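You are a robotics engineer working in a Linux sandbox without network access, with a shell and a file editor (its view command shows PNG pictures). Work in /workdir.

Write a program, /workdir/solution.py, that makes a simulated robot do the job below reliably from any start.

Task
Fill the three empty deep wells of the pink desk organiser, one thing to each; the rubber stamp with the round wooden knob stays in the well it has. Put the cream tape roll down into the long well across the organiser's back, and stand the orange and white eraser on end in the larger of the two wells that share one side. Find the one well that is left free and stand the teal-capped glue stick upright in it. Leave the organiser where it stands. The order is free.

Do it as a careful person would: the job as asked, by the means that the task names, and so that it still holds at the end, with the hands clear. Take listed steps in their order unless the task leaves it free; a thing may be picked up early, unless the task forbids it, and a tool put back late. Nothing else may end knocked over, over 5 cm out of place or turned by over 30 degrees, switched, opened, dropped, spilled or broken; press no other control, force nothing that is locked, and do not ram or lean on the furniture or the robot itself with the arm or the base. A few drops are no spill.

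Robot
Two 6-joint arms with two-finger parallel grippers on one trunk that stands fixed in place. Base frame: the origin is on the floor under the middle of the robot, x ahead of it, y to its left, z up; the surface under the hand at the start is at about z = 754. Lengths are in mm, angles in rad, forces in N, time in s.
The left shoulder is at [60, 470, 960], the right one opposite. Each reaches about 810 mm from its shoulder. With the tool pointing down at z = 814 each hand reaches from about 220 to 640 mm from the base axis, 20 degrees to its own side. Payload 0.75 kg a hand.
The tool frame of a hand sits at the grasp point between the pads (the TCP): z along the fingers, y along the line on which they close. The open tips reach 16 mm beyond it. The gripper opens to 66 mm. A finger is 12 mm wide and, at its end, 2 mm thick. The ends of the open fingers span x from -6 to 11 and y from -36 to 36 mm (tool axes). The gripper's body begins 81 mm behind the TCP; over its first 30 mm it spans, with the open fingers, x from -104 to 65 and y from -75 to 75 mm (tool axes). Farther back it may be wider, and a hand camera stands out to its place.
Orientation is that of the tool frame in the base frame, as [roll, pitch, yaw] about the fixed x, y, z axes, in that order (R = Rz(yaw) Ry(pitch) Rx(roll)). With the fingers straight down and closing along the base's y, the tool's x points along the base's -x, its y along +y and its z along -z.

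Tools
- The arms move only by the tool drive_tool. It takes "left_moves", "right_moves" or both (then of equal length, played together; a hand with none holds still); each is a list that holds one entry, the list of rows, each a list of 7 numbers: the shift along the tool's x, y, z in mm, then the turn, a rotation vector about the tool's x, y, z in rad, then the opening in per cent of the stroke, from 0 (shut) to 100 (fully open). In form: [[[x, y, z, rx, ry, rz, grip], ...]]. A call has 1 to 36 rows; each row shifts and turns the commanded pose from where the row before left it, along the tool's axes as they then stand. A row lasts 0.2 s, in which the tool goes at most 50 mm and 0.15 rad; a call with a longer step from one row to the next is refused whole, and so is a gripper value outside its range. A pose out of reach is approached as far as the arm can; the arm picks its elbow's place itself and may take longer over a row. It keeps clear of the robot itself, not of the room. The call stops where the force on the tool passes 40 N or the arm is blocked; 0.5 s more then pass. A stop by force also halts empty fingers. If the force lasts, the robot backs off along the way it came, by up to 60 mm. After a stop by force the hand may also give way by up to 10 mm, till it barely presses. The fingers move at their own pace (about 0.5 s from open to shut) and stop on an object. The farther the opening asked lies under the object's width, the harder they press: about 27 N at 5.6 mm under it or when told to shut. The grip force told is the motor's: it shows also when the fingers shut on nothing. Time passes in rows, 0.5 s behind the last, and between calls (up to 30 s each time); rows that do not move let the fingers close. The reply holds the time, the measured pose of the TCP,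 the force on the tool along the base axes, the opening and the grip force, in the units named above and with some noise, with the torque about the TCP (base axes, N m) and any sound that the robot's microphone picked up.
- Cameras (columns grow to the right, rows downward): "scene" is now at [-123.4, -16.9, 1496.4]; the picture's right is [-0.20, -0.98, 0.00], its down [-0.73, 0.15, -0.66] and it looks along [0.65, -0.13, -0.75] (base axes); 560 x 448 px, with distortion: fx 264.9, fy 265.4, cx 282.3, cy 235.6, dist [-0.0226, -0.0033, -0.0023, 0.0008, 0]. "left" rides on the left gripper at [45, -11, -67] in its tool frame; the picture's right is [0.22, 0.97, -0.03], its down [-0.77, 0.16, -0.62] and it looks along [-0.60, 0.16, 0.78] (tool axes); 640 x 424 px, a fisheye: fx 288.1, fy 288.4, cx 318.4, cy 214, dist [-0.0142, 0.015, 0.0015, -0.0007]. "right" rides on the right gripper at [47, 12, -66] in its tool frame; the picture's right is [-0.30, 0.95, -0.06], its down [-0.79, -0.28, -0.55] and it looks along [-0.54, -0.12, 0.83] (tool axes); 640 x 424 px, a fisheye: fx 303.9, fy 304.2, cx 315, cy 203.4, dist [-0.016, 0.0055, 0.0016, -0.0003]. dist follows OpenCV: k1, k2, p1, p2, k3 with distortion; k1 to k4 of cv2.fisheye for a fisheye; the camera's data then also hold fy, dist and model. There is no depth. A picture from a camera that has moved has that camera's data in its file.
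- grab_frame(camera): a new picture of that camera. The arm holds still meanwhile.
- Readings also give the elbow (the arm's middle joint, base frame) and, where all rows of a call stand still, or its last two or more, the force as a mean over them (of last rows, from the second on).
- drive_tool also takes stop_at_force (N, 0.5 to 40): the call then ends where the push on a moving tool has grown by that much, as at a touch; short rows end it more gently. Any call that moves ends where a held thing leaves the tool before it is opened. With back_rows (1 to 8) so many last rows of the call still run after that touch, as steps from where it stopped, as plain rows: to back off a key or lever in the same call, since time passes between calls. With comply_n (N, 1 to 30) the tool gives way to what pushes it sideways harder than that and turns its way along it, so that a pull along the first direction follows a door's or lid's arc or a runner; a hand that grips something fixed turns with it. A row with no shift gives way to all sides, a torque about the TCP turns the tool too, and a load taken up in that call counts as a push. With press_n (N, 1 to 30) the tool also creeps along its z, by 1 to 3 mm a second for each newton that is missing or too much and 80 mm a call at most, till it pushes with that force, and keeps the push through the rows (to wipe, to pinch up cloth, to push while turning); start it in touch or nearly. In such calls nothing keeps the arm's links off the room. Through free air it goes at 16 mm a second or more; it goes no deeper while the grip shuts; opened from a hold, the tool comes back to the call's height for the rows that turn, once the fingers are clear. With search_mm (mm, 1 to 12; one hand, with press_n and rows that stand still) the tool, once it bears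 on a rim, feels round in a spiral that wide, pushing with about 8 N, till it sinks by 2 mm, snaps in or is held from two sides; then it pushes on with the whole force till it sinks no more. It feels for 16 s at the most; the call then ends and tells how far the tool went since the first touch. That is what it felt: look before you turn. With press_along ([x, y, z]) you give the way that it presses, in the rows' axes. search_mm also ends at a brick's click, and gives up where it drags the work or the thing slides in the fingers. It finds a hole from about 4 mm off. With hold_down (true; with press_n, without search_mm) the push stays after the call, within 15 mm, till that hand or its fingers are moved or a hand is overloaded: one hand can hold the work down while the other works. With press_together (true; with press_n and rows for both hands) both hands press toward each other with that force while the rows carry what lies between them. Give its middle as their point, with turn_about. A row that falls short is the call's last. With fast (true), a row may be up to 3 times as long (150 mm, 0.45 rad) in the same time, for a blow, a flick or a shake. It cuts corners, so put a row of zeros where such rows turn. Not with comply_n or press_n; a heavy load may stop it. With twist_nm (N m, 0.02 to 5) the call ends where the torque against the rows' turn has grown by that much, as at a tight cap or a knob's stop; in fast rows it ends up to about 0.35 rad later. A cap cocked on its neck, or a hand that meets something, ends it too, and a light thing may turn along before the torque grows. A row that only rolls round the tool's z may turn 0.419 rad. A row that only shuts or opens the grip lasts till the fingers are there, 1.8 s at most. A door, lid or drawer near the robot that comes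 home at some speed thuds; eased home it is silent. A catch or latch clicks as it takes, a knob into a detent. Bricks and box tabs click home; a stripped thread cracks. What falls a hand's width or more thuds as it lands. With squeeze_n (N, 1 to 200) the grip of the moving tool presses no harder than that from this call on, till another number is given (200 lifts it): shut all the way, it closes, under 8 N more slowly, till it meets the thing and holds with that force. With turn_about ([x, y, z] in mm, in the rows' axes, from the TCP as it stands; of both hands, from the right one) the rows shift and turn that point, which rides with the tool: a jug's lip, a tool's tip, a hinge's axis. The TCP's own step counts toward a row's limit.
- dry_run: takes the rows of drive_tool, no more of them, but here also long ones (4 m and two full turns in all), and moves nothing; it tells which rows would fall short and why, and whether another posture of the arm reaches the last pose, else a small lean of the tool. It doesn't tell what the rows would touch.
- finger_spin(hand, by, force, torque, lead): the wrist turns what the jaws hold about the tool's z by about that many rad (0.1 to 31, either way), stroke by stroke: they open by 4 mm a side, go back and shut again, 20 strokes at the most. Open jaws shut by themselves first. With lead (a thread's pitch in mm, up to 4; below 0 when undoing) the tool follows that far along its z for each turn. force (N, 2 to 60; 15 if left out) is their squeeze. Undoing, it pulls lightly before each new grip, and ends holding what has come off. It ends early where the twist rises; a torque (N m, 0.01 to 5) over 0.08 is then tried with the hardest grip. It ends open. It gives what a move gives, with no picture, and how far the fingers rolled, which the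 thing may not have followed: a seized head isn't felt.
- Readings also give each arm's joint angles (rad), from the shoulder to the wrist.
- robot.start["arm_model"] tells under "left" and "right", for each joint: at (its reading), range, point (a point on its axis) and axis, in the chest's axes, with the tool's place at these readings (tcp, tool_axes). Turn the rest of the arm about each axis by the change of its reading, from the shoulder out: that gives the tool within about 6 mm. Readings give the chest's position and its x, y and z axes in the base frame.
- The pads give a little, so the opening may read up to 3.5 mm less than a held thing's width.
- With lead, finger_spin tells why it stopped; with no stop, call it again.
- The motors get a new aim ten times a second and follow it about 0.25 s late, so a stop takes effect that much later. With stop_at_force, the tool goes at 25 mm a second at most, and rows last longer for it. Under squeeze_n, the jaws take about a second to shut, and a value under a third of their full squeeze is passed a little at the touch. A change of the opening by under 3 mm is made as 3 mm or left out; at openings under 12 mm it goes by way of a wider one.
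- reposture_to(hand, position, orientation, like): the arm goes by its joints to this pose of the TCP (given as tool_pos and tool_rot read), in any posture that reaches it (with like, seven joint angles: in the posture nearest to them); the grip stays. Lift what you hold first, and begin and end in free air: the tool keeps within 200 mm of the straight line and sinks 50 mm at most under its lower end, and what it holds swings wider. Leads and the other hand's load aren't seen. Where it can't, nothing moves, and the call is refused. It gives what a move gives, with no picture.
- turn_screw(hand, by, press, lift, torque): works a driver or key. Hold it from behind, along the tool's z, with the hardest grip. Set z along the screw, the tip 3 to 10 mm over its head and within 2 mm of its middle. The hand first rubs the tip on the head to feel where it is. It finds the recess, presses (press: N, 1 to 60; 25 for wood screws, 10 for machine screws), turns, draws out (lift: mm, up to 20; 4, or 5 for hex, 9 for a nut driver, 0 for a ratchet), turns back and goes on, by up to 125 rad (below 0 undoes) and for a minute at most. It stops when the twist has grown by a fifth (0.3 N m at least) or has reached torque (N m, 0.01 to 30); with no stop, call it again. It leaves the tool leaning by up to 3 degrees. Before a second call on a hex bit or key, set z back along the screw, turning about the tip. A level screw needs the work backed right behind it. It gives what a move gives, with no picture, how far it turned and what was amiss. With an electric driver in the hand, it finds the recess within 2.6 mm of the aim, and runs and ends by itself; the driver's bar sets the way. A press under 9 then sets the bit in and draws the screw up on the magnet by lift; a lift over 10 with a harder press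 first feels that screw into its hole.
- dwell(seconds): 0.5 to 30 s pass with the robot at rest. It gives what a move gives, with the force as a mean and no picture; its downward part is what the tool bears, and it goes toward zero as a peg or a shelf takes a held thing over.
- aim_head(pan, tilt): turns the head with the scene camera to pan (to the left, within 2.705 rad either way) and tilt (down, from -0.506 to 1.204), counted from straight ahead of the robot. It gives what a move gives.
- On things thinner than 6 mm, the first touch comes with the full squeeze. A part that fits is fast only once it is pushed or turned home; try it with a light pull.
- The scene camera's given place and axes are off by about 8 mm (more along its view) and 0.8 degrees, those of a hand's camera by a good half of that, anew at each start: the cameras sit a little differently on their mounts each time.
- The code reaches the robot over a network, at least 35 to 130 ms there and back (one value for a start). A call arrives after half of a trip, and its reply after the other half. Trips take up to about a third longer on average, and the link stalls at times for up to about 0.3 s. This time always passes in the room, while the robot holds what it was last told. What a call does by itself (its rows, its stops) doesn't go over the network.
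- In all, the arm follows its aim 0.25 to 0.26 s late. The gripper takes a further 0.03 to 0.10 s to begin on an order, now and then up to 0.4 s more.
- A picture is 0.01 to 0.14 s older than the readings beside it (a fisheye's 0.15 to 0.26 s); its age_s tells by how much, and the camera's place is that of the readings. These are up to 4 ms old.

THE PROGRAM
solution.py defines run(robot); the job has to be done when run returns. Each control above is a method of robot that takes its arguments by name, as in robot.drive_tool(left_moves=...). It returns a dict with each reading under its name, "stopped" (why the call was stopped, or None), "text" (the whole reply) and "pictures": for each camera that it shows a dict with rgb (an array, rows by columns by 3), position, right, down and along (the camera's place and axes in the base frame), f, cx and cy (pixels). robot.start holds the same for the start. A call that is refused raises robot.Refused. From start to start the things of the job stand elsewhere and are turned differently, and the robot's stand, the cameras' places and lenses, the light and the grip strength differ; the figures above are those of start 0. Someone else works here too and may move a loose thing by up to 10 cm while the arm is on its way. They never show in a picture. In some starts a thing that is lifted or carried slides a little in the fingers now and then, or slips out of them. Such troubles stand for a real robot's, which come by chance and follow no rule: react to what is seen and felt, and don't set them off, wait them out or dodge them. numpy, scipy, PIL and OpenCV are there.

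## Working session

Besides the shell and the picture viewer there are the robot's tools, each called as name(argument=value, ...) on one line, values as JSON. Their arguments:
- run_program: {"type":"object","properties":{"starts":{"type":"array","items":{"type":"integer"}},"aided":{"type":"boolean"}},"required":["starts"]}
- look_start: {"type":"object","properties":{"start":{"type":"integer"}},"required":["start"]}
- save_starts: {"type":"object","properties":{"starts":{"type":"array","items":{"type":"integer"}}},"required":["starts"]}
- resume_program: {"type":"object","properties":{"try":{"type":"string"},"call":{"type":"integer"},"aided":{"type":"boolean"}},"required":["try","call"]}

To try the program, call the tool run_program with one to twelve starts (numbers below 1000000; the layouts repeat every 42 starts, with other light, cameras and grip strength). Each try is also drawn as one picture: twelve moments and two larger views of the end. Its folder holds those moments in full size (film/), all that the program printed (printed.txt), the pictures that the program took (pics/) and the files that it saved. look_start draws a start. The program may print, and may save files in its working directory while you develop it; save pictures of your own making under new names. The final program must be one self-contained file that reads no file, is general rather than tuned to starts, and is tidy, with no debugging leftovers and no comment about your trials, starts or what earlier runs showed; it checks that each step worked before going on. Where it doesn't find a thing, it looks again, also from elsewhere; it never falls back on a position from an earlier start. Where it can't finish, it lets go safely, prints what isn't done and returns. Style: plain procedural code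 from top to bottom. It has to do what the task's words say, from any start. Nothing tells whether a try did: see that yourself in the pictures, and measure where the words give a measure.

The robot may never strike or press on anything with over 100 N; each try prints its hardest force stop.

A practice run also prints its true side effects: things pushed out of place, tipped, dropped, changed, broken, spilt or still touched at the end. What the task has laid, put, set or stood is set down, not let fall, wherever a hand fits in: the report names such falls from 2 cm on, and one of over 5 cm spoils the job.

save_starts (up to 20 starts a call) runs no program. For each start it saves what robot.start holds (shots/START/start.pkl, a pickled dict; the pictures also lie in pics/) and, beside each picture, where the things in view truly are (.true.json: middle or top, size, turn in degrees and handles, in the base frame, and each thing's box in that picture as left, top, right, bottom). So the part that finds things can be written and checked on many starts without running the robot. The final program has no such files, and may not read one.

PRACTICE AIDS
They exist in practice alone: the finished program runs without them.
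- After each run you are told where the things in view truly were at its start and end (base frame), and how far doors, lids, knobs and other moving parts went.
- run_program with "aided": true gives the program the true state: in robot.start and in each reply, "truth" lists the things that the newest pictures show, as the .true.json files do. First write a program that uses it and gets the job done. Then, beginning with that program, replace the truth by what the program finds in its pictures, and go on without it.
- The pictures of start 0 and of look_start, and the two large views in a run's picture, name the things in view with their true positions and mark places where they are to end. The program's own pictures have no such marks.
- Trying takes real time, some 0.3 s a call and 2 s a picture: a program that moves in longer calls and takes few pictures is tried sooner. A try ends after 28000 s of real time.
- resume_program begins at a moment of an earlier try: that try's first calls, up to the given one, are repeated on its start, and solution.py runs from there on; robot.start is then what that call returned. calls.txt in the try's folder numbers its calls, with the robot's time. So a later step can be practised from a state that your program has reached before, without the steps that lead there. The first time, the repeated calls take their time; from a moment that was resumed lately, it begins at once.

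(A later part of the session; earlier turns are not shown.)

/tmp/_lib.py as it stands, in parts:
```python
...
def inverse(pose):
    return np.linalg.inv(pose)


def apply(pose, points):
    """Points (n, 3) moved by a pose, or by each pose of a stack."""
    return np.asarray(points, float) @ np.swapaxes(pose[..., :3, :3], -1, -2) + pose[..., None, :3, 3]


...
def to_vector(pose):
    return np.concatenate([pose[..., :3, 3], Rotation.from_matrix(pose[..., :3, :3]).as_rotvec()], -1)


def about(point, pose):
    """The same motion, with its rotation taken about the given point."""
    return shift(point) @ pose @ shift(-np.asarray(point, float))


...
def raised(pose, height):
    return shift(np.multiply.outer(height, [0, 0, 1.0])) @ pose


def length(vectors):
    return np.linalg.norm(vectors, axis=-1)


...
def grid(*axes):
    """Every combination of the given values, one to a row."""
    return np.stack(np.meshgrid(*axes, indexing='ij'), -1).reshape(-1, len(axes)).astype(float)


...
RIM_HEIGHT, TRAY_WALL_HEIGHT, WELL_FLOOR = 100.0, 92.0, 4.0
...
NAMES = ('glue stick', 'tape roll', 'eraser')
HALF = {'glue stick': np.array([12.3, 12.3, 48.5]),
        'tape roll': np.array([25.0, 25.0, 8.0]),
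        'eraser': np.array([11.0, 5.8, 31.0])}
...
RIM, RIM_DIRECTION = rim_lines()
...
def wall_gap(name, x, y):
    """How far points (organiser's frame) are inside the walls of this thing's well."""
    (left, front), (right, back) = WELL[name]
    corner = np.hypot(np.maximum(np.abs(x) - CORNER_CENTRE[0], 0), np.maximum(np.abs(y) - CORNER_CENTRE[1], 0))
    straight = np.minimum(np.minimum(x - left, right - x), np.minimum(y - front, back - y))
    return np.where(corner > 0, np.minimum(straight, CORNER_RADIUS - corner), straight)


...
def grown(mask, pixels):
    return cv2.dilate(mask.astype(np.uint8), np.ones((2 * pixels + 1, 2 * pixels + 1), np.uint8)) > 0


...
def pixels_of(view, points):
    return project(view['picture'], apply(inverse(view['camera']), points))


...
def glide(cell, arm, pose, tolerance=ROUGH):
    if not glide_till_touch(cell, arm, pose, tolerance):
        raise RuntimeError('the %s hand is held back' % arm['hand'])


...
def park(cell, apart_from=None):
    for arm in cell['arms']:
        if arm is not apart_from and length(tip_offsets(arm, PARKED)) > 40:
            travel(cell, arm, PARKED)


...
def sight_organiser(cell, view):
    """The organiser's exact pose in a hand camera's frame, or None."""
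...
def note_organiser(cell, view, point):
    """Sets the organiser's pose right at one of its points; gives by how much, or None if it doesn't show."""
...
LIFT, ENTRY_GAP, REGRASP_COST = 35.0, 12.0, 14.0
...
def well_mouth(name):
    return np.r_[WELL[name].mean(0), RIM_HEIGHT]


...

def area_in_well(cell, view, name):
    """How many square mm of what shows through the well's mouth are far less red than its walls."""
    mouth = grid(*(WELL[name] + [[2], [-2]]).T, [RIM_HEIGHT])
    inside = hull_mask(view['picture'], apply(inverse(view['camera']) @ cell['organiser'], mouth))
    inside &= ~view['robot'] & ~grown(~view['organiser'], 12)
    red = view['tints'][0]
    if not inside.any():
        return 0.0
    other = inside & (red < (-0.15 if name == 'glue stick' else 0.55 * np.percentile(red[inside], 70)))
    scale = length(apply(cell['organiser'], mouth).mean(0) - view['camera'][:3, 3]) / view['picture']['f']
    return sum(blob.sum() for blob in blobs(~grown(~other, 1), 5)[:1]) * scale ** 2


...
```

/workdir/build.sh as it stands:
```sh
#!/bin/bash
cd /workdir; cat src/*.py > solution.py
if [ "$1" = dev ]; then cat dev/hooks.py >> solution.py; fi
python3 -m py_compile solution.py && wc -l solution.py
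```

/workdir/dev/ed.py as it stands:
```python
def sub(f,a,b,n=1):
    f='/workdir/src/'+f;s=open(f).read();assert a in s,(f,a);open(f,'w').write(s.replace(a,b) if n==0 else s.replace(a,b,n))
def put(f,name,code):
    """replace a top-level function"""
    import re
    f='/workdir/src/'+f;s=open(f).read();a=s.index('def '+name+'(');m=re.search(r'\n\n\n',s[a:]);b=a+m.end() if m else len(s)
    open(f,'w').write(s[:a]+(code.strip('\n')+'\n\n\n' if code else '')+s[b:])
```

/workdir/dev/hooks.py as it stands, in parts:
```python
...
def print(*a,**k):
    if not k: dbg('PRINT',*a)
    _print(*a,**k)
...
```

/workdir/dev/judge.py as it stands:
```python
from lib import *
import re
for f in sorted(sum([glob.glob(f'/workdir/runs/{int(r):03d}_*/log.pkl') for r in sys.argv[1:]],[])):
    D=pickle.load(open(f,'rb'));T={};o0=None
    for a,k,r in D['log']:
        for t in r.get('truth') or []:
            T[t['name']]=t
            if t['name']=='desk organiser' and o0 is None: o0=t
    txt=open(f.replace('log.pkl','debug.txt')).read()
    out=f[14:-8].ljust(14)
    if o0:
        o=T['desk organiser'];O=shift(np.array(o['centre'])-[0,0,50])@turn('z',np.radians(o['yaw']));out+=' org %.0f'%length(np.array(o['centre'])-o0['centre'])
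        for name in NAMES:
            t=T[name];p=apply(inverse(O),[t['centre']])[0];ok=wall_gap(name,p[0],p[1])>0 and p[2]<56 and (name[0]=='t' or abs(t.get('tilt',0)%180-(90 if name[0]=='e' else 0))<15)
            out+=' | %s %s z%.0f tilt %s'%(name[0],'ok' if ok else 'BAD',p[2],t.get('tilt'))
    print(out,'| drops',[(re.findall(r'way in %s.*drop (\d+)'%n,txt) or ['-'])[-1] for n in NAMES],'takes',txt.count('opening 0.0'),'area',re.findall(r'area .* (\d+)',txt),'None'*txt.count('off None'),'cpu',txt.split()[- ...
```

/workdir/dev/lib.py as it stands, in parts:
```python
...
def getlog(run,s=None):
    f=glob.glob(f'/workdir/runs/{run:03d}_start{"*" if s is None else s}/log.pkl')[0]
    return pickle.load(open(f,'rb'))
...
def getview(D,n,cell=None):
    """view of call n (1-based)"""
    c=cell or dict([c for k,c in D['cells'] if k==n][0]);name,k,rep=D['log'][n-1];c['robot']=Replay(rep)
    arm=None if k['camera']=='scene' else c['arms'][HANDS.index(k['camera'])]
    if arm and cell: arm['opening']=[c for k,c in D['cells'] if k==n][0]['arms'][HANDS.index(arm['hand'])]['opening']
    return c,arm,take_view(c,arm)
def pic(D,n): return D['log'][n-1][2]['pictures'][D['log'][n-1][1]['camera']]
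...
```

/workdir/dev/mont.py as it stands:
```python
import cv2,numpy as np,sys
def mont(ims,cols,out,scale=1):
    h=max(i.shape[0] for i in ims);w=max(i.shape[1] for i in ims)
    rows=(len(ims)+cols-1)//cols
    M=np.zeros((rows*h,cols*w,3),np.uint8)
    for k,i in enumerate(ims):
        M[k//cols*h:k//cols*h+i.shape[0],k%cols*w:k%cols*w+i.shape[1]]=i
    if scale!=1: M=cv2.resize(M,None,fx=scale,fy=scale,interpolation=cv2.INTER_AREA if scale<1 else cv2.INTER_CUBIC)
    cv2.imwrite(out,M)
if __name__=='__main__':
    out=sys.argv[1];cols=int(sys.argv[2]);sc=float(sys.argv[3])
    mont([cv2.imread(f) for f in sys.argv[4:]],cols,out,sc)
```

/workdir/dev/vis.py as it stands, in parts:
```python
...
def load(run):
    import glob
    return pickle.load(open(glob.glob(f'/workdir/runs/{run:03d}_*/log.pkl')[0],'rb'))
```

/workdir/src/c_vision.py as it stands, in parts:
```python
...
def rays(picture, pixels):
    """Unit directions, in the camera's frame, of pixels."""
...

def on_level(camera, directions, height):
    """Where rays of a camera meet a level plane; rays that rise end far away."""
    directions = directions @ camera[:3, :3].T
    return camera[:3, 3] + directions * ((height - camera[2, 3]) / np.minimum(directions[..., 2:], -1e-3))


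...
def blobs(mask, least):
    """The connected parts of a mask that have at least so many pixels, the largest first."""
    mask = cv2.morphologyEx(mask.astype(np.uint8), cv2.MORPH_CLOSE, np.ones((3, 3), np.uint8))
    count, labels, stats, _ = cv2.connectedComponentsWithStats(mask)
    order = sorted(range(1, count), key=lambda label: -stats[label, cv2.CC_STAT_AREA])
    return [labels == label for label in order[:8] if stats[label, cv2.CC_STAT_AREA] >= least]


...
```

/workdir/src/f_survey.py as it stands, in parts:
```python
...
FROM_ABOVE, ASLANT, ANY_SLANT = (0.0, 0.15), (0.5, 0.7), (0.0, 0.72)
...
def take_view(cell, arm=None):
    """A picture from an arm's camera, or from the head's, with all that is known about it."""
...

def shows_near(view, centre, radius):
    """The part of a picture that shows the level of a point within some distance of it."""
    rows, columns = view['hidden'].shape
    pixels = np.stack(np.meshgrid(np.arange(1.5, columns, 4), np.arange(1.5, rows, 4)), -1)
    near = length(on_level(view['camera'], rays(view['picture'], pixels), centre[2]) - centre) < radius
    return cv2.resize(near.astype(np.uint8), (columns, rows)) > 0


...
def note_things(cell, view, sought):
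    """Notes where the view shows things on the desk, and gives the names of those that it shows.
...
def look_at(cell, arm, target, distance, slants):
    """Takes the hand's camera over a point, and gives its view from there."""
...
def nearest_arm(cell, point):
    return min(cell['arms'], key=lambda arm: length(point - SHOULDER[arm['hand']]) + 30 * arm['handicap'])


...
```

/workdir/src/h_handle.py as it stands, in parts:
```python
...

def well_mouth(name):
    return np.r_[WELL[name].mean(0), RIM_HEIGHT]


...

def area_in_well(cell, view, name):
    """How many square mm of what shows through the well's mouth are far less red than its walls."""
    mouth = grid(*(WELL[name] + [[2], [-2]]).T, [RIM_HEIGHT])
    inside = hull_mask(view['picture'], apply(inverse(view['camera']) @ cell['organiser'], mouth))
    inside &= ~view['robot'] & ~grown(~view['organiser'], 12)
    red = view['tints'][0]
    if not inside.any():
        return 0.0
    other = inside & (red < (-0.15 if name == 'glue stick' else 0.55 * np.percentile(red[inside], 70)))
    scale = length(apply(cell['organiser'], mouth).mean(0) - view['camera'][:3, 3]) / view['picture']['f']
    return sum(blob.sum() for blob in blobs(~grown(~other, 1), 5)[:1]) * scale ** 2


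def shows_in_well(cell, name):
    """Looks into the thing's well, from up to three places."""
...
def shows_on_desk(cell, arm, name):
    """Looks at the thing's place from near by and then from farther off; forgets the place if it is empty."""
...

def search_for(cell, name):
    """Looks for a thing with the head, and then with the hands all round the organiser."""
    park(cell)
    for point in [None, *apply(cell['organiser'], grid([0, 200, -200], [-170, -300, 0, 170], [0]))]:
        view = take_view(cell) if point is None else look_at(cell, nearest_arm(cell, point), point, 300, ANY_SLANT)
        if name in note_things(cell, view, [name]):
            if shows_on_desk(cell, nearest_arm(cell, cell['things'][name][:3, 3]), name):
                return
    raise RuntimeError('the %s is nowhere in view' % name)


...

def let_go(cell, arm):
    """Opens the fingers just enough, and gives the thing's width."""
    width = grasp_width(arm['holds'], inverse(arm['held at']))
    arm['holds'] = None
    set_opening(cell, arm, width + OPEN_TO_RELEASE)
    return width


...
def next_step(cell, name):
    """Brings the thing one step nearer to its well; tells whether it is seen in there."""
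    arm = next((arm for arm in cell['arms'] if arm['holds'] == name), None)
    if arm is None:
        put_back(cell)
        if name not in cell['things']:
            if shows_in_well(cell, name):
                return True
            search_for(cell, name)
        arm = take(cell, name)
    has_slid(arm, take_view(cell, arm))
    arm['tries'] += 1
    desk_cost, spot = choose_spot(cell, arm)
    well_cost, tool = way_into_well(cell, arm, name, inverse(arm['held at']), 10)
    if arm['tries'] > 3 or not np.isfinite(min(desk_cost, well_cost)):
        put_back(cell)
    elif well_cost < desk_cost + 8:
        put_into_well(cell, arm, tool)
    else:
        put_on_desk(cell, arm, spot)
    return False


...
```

```bash
cd /workdir/dev && export OMP_NUM_THREADS=1 && python3 judge.py 17; python3 rel2.py 17 | head -12
```

```text
017_start10    org 2 | g ok z52 tilt 0 | t ok z29 tilt 90 | e ok z35 tilt 90 | drops ['13', '39', '22'] takes 5 area ['466', '308', '155']  cpu 38.3
017_start201   org 1 | g ok z53 tilt 0 | t ok z29 tilt 90 | e ok z35 tilt 90 | drops ['9', '31', '12'] takes 5 area ['468', '341', '145']  cpu 38.2
017_start202   org 0 | g ok z52 tilt 0 | t ok z30 tilt 62 | e ok z35 tilt 90 | drops ['5', '20', '2'] takes 6 area ['461', '57', '162']  cpu 37.0
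017_start203   org 4 | g ok z52 tilt 0 | t ok z29 tilt 90 | e ok z35 tilt 90 | drops ['6', '32', '15'] takes 6 area ['474', '297', '155']  cpu 41.5
017_start204   org 2 | g ok z52 tilt 0 | t ok z29 tilt 90 | e ok z35 tilt 90 | drops ['5', '31', '4'] takes 5 area ['501', '354', '141']  cpu 32.8
017_start205   org 3 | g ok z52 tilt 0 | t ok z30 tilt 66 | e ok z35 tilt 90 | drops ['16', '25', '3'] takes 6 area ['474', '555', '0', '0', '0', '154'] NoneNoneNone cpu 42.8
017_start206   org 1 | g ok z52 tilt 0 | t ok z29 tilt 90 | e ok z35 tilt 90 | drops ['20', '33', '24'] takes 5 area ['460', '321', '145']  cpu 40.7
017_start207   org 1 | g ok z52 tilt 0 | t ok z27 tilt 45 | e ok z35 tilt 90 | drops ['3', '17', '2'] takes 7 area ['468', '398', '137']  cpu 35.5
017_start208   org 1 | g ok z52 tilt 0 | t ok z29 tilt 90 | e ok z35 tilt 90 | drops ['3', '29', '2'] takes 5 area ['457', '554', '165']  cpu 39.6
017_start209   org 2 | g ok z53 tilt 0 | t ok z29 tilt 90 | e ok z35 tilt 90 | drops ['11', '46', '23'] takes 6 area ['497', '398', '147']  cpu 43.1
017_start210   org 1 | g ok z52 tilt 0 | t ok z29 tilt 90 | e ok z35 tilt 90 | drops ['8', '43', '16'] takes 6 area ['486', '311', '137']  cpu 37.9
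017_start38    org 1 | g ok z52 tilt 0 | t ok z30 tilt 112 | e ok z35 tilt 90 | drops ['11', '41', '21'] takes 5 area ['483', '403', '135']  cpu 38.2
017_start10   l w 12 lean 36 drop 23 gaps  7.5 14.5 tilt to near  0.2 true 91 end 90 moved -0.4
017_start201  l w 12 lean 25 drop 11 gaps 20.5 21.5 tilt to near  0.0 true 90 end 90 moved 0.3
017_start202  l w 12 lean  0 drop  1 gaps 20.5 21.5 tilt to near  0.1 true 90 end 90 moved -0.7
017_start203  l w 12 lean 20 drop 15 gaps 17.5 18.0 tilt to near -0.1 true 90 end 90 moved 1.3
017_start204  l w 12 lean 10 drop  5 gaps 19.5 22.0 tilt to near -0.1 true 90 end 90 moved 0.8
017_start205  l w 12 lean  0 drop  4 gaps 20.5 21.5 tilt to near  0.2 true 90 end 90 moved -0.3
017_start206  l w 12 lean 30 drop 24 gaps  9.5 16.5 tilt to near  0.1 true 90 end 90 moved 0.3
017_start207  l w 12 lean  0 drop  2 gaps 20.5 21.5 tilt to near -0.0 true 90 end 90 moved -0.3
017_start208  l w 12 lean  0 drop  1 gaps 19.5 21.5 tilt to near -0.3 true 90 end 90 moved 0.4
017_start209  l w 12 lean 35 drop 24 gaps 10.0 22.5 tilt to near  0.1 true 90 end 90 moved 1.2
017_start210  l w 12 lean 20 drop 16 gaps 18.0 18.0 tilt to near  0.0 true 90 end 90 moved 0.3
017_start38   l w 12 lean 25 drop 24 gaps  7.0 12.5 tilt to near  0.1 true 90 end 90 moved 0.1
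```

```bash
cd /workdir/dev && export OMP_NUM_THREADS=1 && grep -B1 -A1 "off None" ../runs/017_start205/debug.txt ../runs/016_start111/debug.txt | cut -c1-150; grep "area" ../runs/017_start202/debug.txt; cat > t2.py <<'E'
from lib import *
import re
ims=[]
for r,s,pat in [(17,202,'area tape'),(17,205,'organiser off None'),(16,111,'organiser off None')]:
    D=getlog(r,s);txt=open(f'/workdir/runs/{r:03d}_start{s}/debug.txt').read()
    for n in re.findall(r'\[(\d+)\] '+pat,txt):
        c,arm,v=getview(D,int(n));im=v['picture']['rgb'][...,::-1].copy()
        seen=sight_organiser(c,v);print(s,n,None if seen is None else to_vector(about([0,0,-100],inverse(c['organiser'])@v['camera']@seen)).round(3))
        for u,w in pixels_of(v,apply(c['organiser'],RIM[::2])).astype(int): cv2.circle(im,(int(u),int(w)),1,(0,255,0),-1)
        ims.append(im)
mont(ims,3,'/tmp/m.png',.8)
E
python3 t2.py
```

```text
../runs/017_start205/debug.txt-[82] track wide [-0.5 -0.   0.6  0.1  1.3  0.1] 0.48 sum 56
../runs/017_start205/debug.txt:[82] organiser off None
../runs/017_start205/debug.txt-[83] glide left calls 1 err [-2.   0.4 -4.9] [-9.3  9.5  7.6] F [-10.0, 6.2, 1.0] z 145.3 push 5.4
--
../runs/017_start205/debug.txt-[84] track wide [-0.5 -0.   0.6 -0.1  1.1 -0. ] 0.48 sum 58
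../runs/017_start205/debug.txt:[84] organiser off None
../runs/017_start205/debug.txt-[86] glide left calls 2 err [ 0.6  0.6 -2.3] [ 6.7  2.8 -5. ] F [26.9, -17.3, 0.2] z 142.3 push 5.3
--
../runs/017_start205/debug.txt-[90] track wide [-0.4  0.   0.4  0.   0.7  0. ] 0.46 sum 51
../runs/017_start205/debug.txt:[90] organiser off None
../runs/017_start205/debug.txt-[96] glide left calls 6 err [0.4 0.4 1.3] [-5.2 -8.   4. ] F [9.1, -5.5, -5.8] z 78.7 push 7.1
--
../runs/016_start111/debug.txt-[166] track wide [-0.6  0.3  0.9  0.1  0.5  0.1] 0.74 sum 42
../runs/016_start111/debug.txt:[166] organiser off None
../runs/016_start111/debug.txt-[167] glide right calls 1 err [ 0.7 -0.8 -0.7] [2.7 2.2 7.7] F [5.3, 3.0, 5.5] z 173.8 push 1.4
[48] area glue stick 461
[92] area tape roll 57
[158] area eraser 162
202 92 [ 0.137  0.03  -0.291 -0.004 -0.003 -0.   ]
205 82 None
205 84 None
205 90 None
111 166 None
```

View /tmp/m.png

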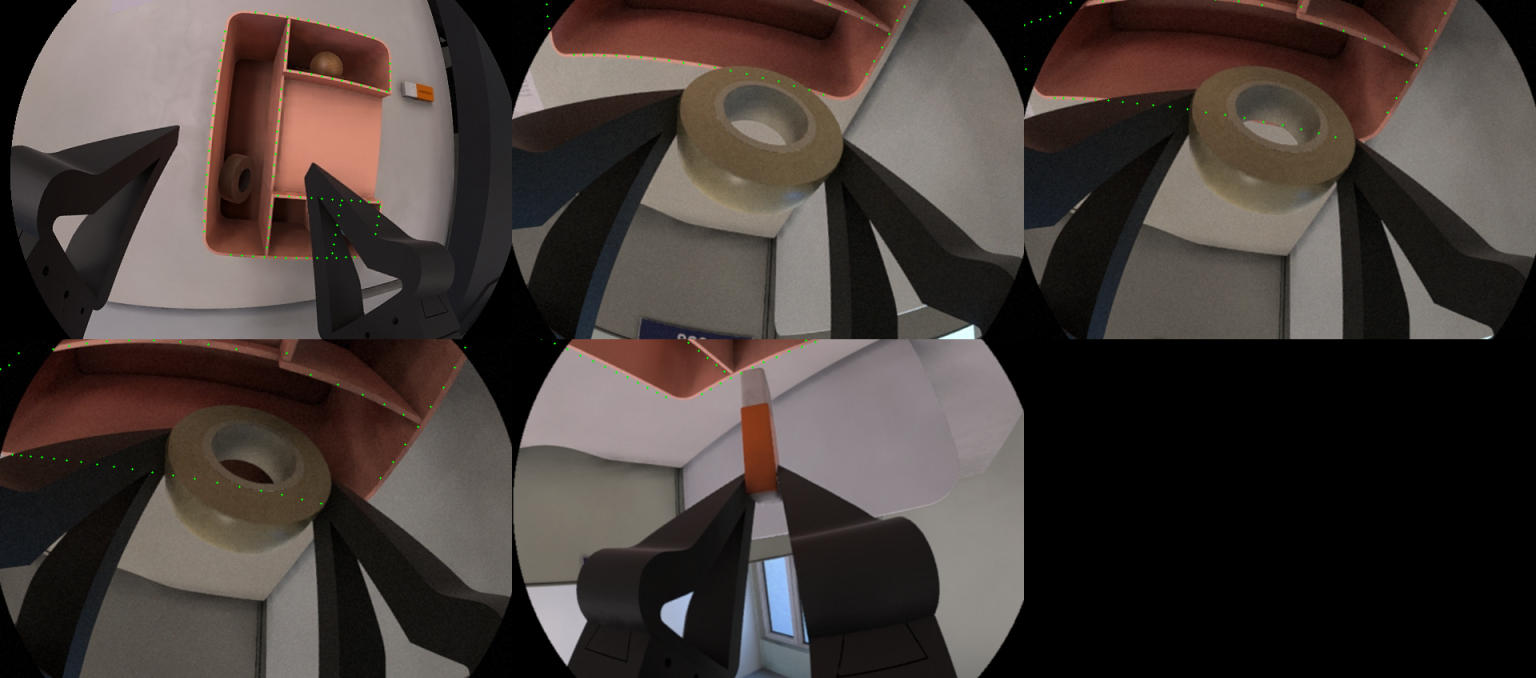

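```bash
cd /workdir/dev && export OMP_NUM_THREADS=1 && cat > t2.py <<'E'
from lib import *
import re,inspect,lib
src=inspect.getsource(area_in_well);F={}
for t in (0.55,0.62,0.68,0.74):
    g=dict(vars(lib));exec(src.replace('0.55',str(t)),g);F[t]=g['area_in_well']
R={}
for f in sorted(glob.glob('/workdir/runs/01[3-7]_*/log.pkl')):
    D=pickle.load(open(f,'rb'));txt=open(f.replace('log.pkl','debug.txt')).read();filled=set()
    for n,name,a in re.findall(r'\[(\d+)\] area (.*) (\d+)',txt):
        c,arm,v=getview(D,int(n));note_organiser(c,v,well_mouth(name))
        if int(a)>30: filled.add(name)
        for k in NAMES[1:]:
            if k==name or k not in filled: R.setdefault((k,k in filled),[]).append([F[t](c,v,k) for t in F])
for k,v in R.items():
    v=np.sort(np.array(v),0);print(k,len(v));print((v[:4] if k[1] else v[-4:]).round().T)
E
python3 t2.py
```

```text
('tape roll', False) 61
[[140. 194. 227. 758.]
 [212. 252. 301. 761.]
 [280. 296. 352. 768.]
 [449. 473. 758. 772.]]
('eraser', False) 141
[[  4.   5.   5.  51.]
 [113. 117. 118. 123.]
 [284. 286. 289. 417.]
 [454. 462. 599. 791.]]
('tape roll', True) 50
[[ 57. 218. 220. 228.]
 [159. 234. 239. 258.]
 [243. 250. 263. 328.]
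 [259. 263. 270. 354.]]
('eraser', True) 50
[[ 59. 122. 131. 132.]
 [ 65. 135. 137. 140.]
 [ 70. 143. 144. 146.]
 [ 78. 149. 150. 150.]]
```

```bash
cd /workdir/dev && export OMP_NUM_THREADS=1 && cat > t2.py <<'E'
from lib import *
import re
ims=[]
for f in sorted(glob.glob('/workdir/runs/01[3-7]_*/log.pkl')):
    D=pickle.load(open(f,'rb'));txt=open(f.replace('log.pkl','debug.txt')).read();filled=set()
    for n,name,a in re.findall(r'\[(\d+)\] area (.*) (\d+)',txt):
        c,arm,v=getview(D,int(n));note_organiser(c,v,well_mouth(name))
        if int(a)>30: filled.add(name)
        for k in NAMES[1:]:
            A=area_in_well(c,v,k)
            if k not in filled and A>15 or k==name and 30<A<100:
                print(f[14:-8],n,name,k,round(A));im=v['picture']['rgb'][...,::-1].copy();cv2.putText(im,'%s %d'%(k,A),(5,30),0,1,(0,255,255),2);ims.append(im)
mont(ims[:12],4,'/tmp/m.png',.55)
E
python3 t2.py
```

```text
013_start69 200 eraser eraser 59
014_start10 45 glue stick tape roll 194
014_start10 49 glue stick tape roll 40
014_start10 87 glue stick tape roll 118
014_start10 89 glue stick tape roll 104
014_start10 91 glue stick tape roll 39
014_start10 190 glue stick tape roll 17
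014_start15 48 glue stick tape roll 51
014_start16 49 glue stick tape roll 227
015_start31 50 glue stick tape roll 57
015_start37 48 glue stick tape roll 758
016_start107 51 glue stick eraser 51
016_start113 48 glue stick tape roll 62
016_start38 49 glue stick tape roll 52
017_start202 92 tape roll tape roll 57
017_start205 49 glue stick tape roll 140
017_start209 49 glue stick tape roll 36
017_start38 49 glue stick tape roll 32
```

View /tmp/m.png

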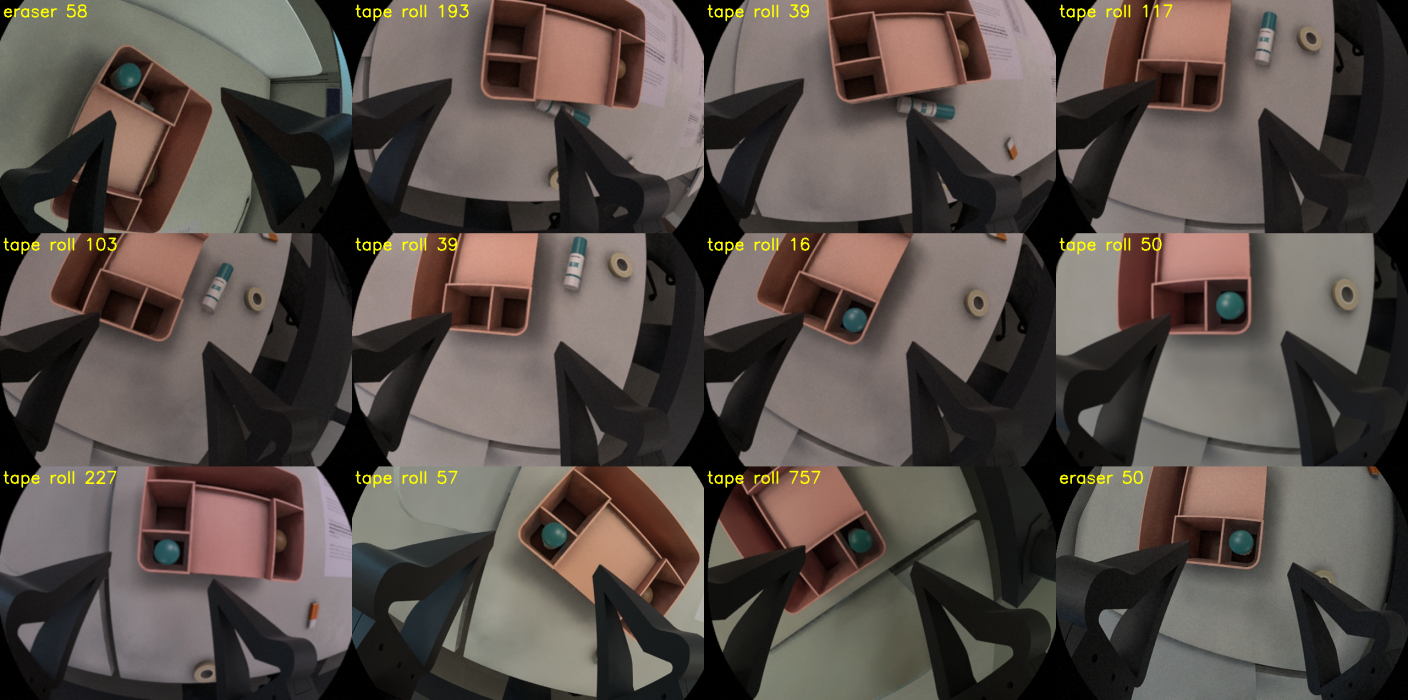

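```bash
cd /workdir/dev && export OMP_NUM_THREADS=1 && cat > t1.py <<'E'
from lib import *
import inspect,lib
g=dict(vars(lib));exec(inspect.getsource(area_in_well).replace('    return sum(','    return other,inside,sum('),g);F=g['area_in_well']
ims=[]
for r,s,n,k in [(14,10,45,1),(14,10,87,1),(14,16,49,1),(15,31,50,1),(15,37,48,1),(16,107,51,2)]:
    D=getlog(r,s);c,arm,v=getview(D,n);note_organiser(c,v,well_mouth(NAMES[0]));o,i,A=F(c,v,NAMES[k])
    im=v['picture']['rgb'][...,::-1].copy();im[grown(i,1)&~i]=(0,255,0);im[o]=(0,255,255);im[grown(v['robot'],1)&~v['robot']]=(255,0,0);ims.append(im)
    print([np.median(t[o]).round(2) for t in v['tints']],np.percentile(v['tints'][0][i],70))
mont(ims,3,'/tmp/m.png',.7)
E
python3 t1.py
```

```text
[np.float32(0.21), np.float32(0.09), np.float32(-0.24)] 0.5253257
[np.float32(0.23), np.float32(0.09), np.float32(-0.19)] 0.5238949
[np.float32(0.26), np.float32(0.05), np.float32(-0.28)] 0.6059896
[np.float32(0.29), np.float32(0.09), np.float32(-0.23)] 0.6856622
[np.float32(-0.01), np.float32(-0.13), np.float32(-3.3)] 0.755237
[np.float32(0.31), np.float32(0.09), np.float32(-1.15)] 0.62208295
```

View /tmp/m.png

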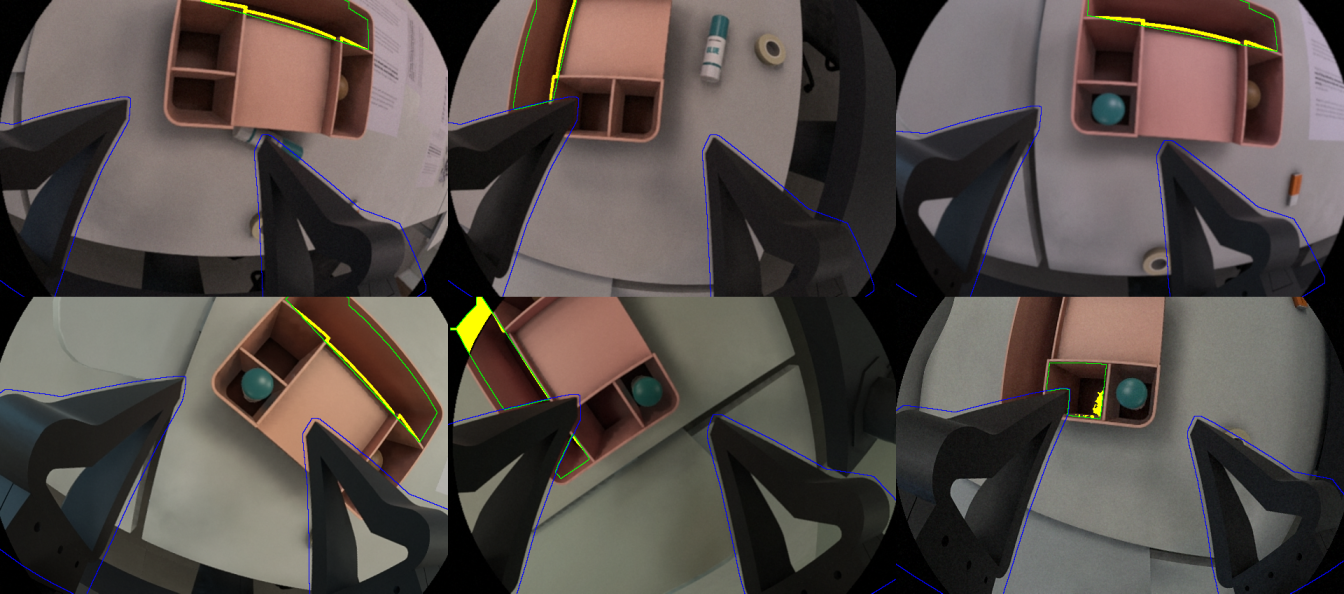

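```bash
cd /workdir/dev && export OMP_NUM_THREADS=1 && cat > e1.py <<'E'
from ed import *
put('f_survey.py','shows_near','''
def shows_near(view, centre, radius):
    """The part of a picture that shows the level of a point within some distance of it."""
    return length(on_level(view['camera'], all_rays(view['picture']), centre[2]) - centre) < radius
''')
sub('c_vision.py','''def on_level(''','''def all_rays(picture):
    return rays(picture, np.dstack(np.indices(picture['rgb'].shape[:2], np.float32)[::-1]))


def on_level(''')
put('h_handle.py','area_in_well','''
def area_in_well(cell, view, name):
    """How many square mm of what shows down in the thing's well are far less red than its walls."""
    camera, directions = inverse(cell['organiser']) @ view['camera'], all_rays(view['picture'])
    mouth, deep = [wall_gap(name, *on_level(camera, directions, height).T[:2]).T > gap
                   for height, gap in ((RIM_HEIGHT, 2), (WELL_FLOOR + 2 * HALF[name].max(), 0))]
    mouth &= ~view['robot'] & (directions[..., 2] > 0.6)
    if not mouth.any():
        return 0.0
    red = view['tints'][0]
    other = mouth & deep & (red < (-0.15 if name == 'glue stick' else 0.58 * np.percentile(red[mouth], 70)))
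    scale = length(well_mouth(name) - camera[:3, 3]) / view['picture']['f']
    return sum(blob.sum() for blob in blobs(~grown(~other, 1), 5)[:1]) * scale ** 2
''')
put('h_handle.py','search_for','''
def found_on_desk(cell, name):
    """Looks for a thing with the head, and then with the hands all round the organiser."""
    park(cell)
    for point in [None, *apply(cell['organiser'], grid([0, 200, -200], [-170, -300, 0, 170], [0]))]:
        view = take_view(cell) if point is None else look_at(cell, nearest_arm(cell, point), point, 300, ANY_SLANT)
        if name in note_things(cell, view, [name]):
            if shows_on_desk(cell, nearest_arm(cell, cell['things'][name][:3, 3]), name):
                return True
    return False


def whereabouts(cell, name):
    """Finds a thing whose place isn't known, looking first where it is likeliest. Gives 'well' or 'desk'."""
    if cell.pop('just put in', None) == name and shows_in_well(cell, name):
        return 'well'
    if found_on_desk(cell, name):
        return 'desk'
    if shows_in_well(cell, name):
        return 'well'
    raise RuntimeError('the %s is nowhere in view' % name)
''')
sub('h_handle.py','''        if name not in cell['things']:
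            if shows_in_well(cell, name):
                return True
            search_for(cell, name)
''','''        if name not in cell['things'] and whereabouts(cell, name) == 'well':
            return True
''')
sub('h_handle.py','''    let_go(cell, arm)
    glide(cell, arm, raised(tool, depth + ENTRY_GAP))''','''    cell['just put in'] = name
    let_go(cell, arm)
    glide(cell, arm, raised(tool, depth + ENTRY_GAP))''')
E
python3 e1.py; cat > t2.py <<'E'
from lib import *
import re,inspect,lib
src=inspect.getsource(area_in_well);F={}
for t in (0.52,0.58,0.64):
    g=dict(vars(lib));exec(src.replace('0.58',str(t)),g);F[t]=g['area_in_well']
R={}
for f in sorted(glob.glob('/workdir/runs/01[3-7]_*/log.pkl')):
    D=pickle.load(open(f,'rb'));txt=open(f.replace('log.pkl','debug.txt')).read();filled=set()
    for n,name,a in re.findall(r'\[(\d+)\] area (.*) (\d+)',txt):
        c,arm,v=getview(D,int(n));note_organiser(c,v,well_mouth(name))
        if int(a)>30: filled.add(name)
        for k in NAMES:
            if k==name or k not in filled: R.setdefault((k,k in filled),[]).append([F[t](c,v,k) for t in F])
for k,v in R.items():
    v=np.sort(np.array(v),0);print(k,len(v));print((v[:4] if k[1] else v[-4:]).round().T)
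t=time.time();all_rays(pic(D,int(n)));print(time.time()-t)
E
python3 t2.py
```

```text
('glue stick', True) 50
[[436. 443. 447. 451.]
 [436. 443. 447. 451.]
 [436. 443. 447. 451.]]
('tape roll', False) 61
[[0. 0. 0. 0.]
 [0. 0. 0. 3.]
 [0. 0. 4. 4.]]
('eraser', False) 141
[[  0.   0.   0.  28.]
 [ 24.  38.  64.  76.]
 [118. 132. 161. 183.]]
('tape roll', True) 50
[[ 32.  42. 108. 160.]
 [ 76. 181. 217. 218.]
 [185. 185. 225. 229.]]
('eraser', True) 50
[[ 46. 114. 126. 129.]
 [ 50. 122. 133. 135.]
 [ 56. 133. 139. 141.]]
('glue stick', False) 6
[[0. 0. 0. 0.]
 [0. 0. 0. 0.]
 [0. 0. 0. 0.]]
0.018647193908691406
```

```bash
cd /workdir/dev && export OMP_NUM_THREADS=1 && cat > e1.py <<'E'
from ed import *
sub('h_handle.py','''(red < (-0.15 if name == 'glue stick' else 0.58 * np.percentile(red[mouth], 70)))''','''(red < MOST_RED[name] * np.percentile(red[mouth], 70))''')
sub('h_handle.py','''def well_mouth(name):''','''# How red each thing looks in its well at the most, as a share of the walls' redness.
MOST_RED = {'glue stick': -0.25, 'tape roll': 0.64, 'eraser': 0.52}


def well_mouth(name):''')
E
python3 e1.py; cd ..; bash build.sh dev
```

```text
1720 solution.py
```

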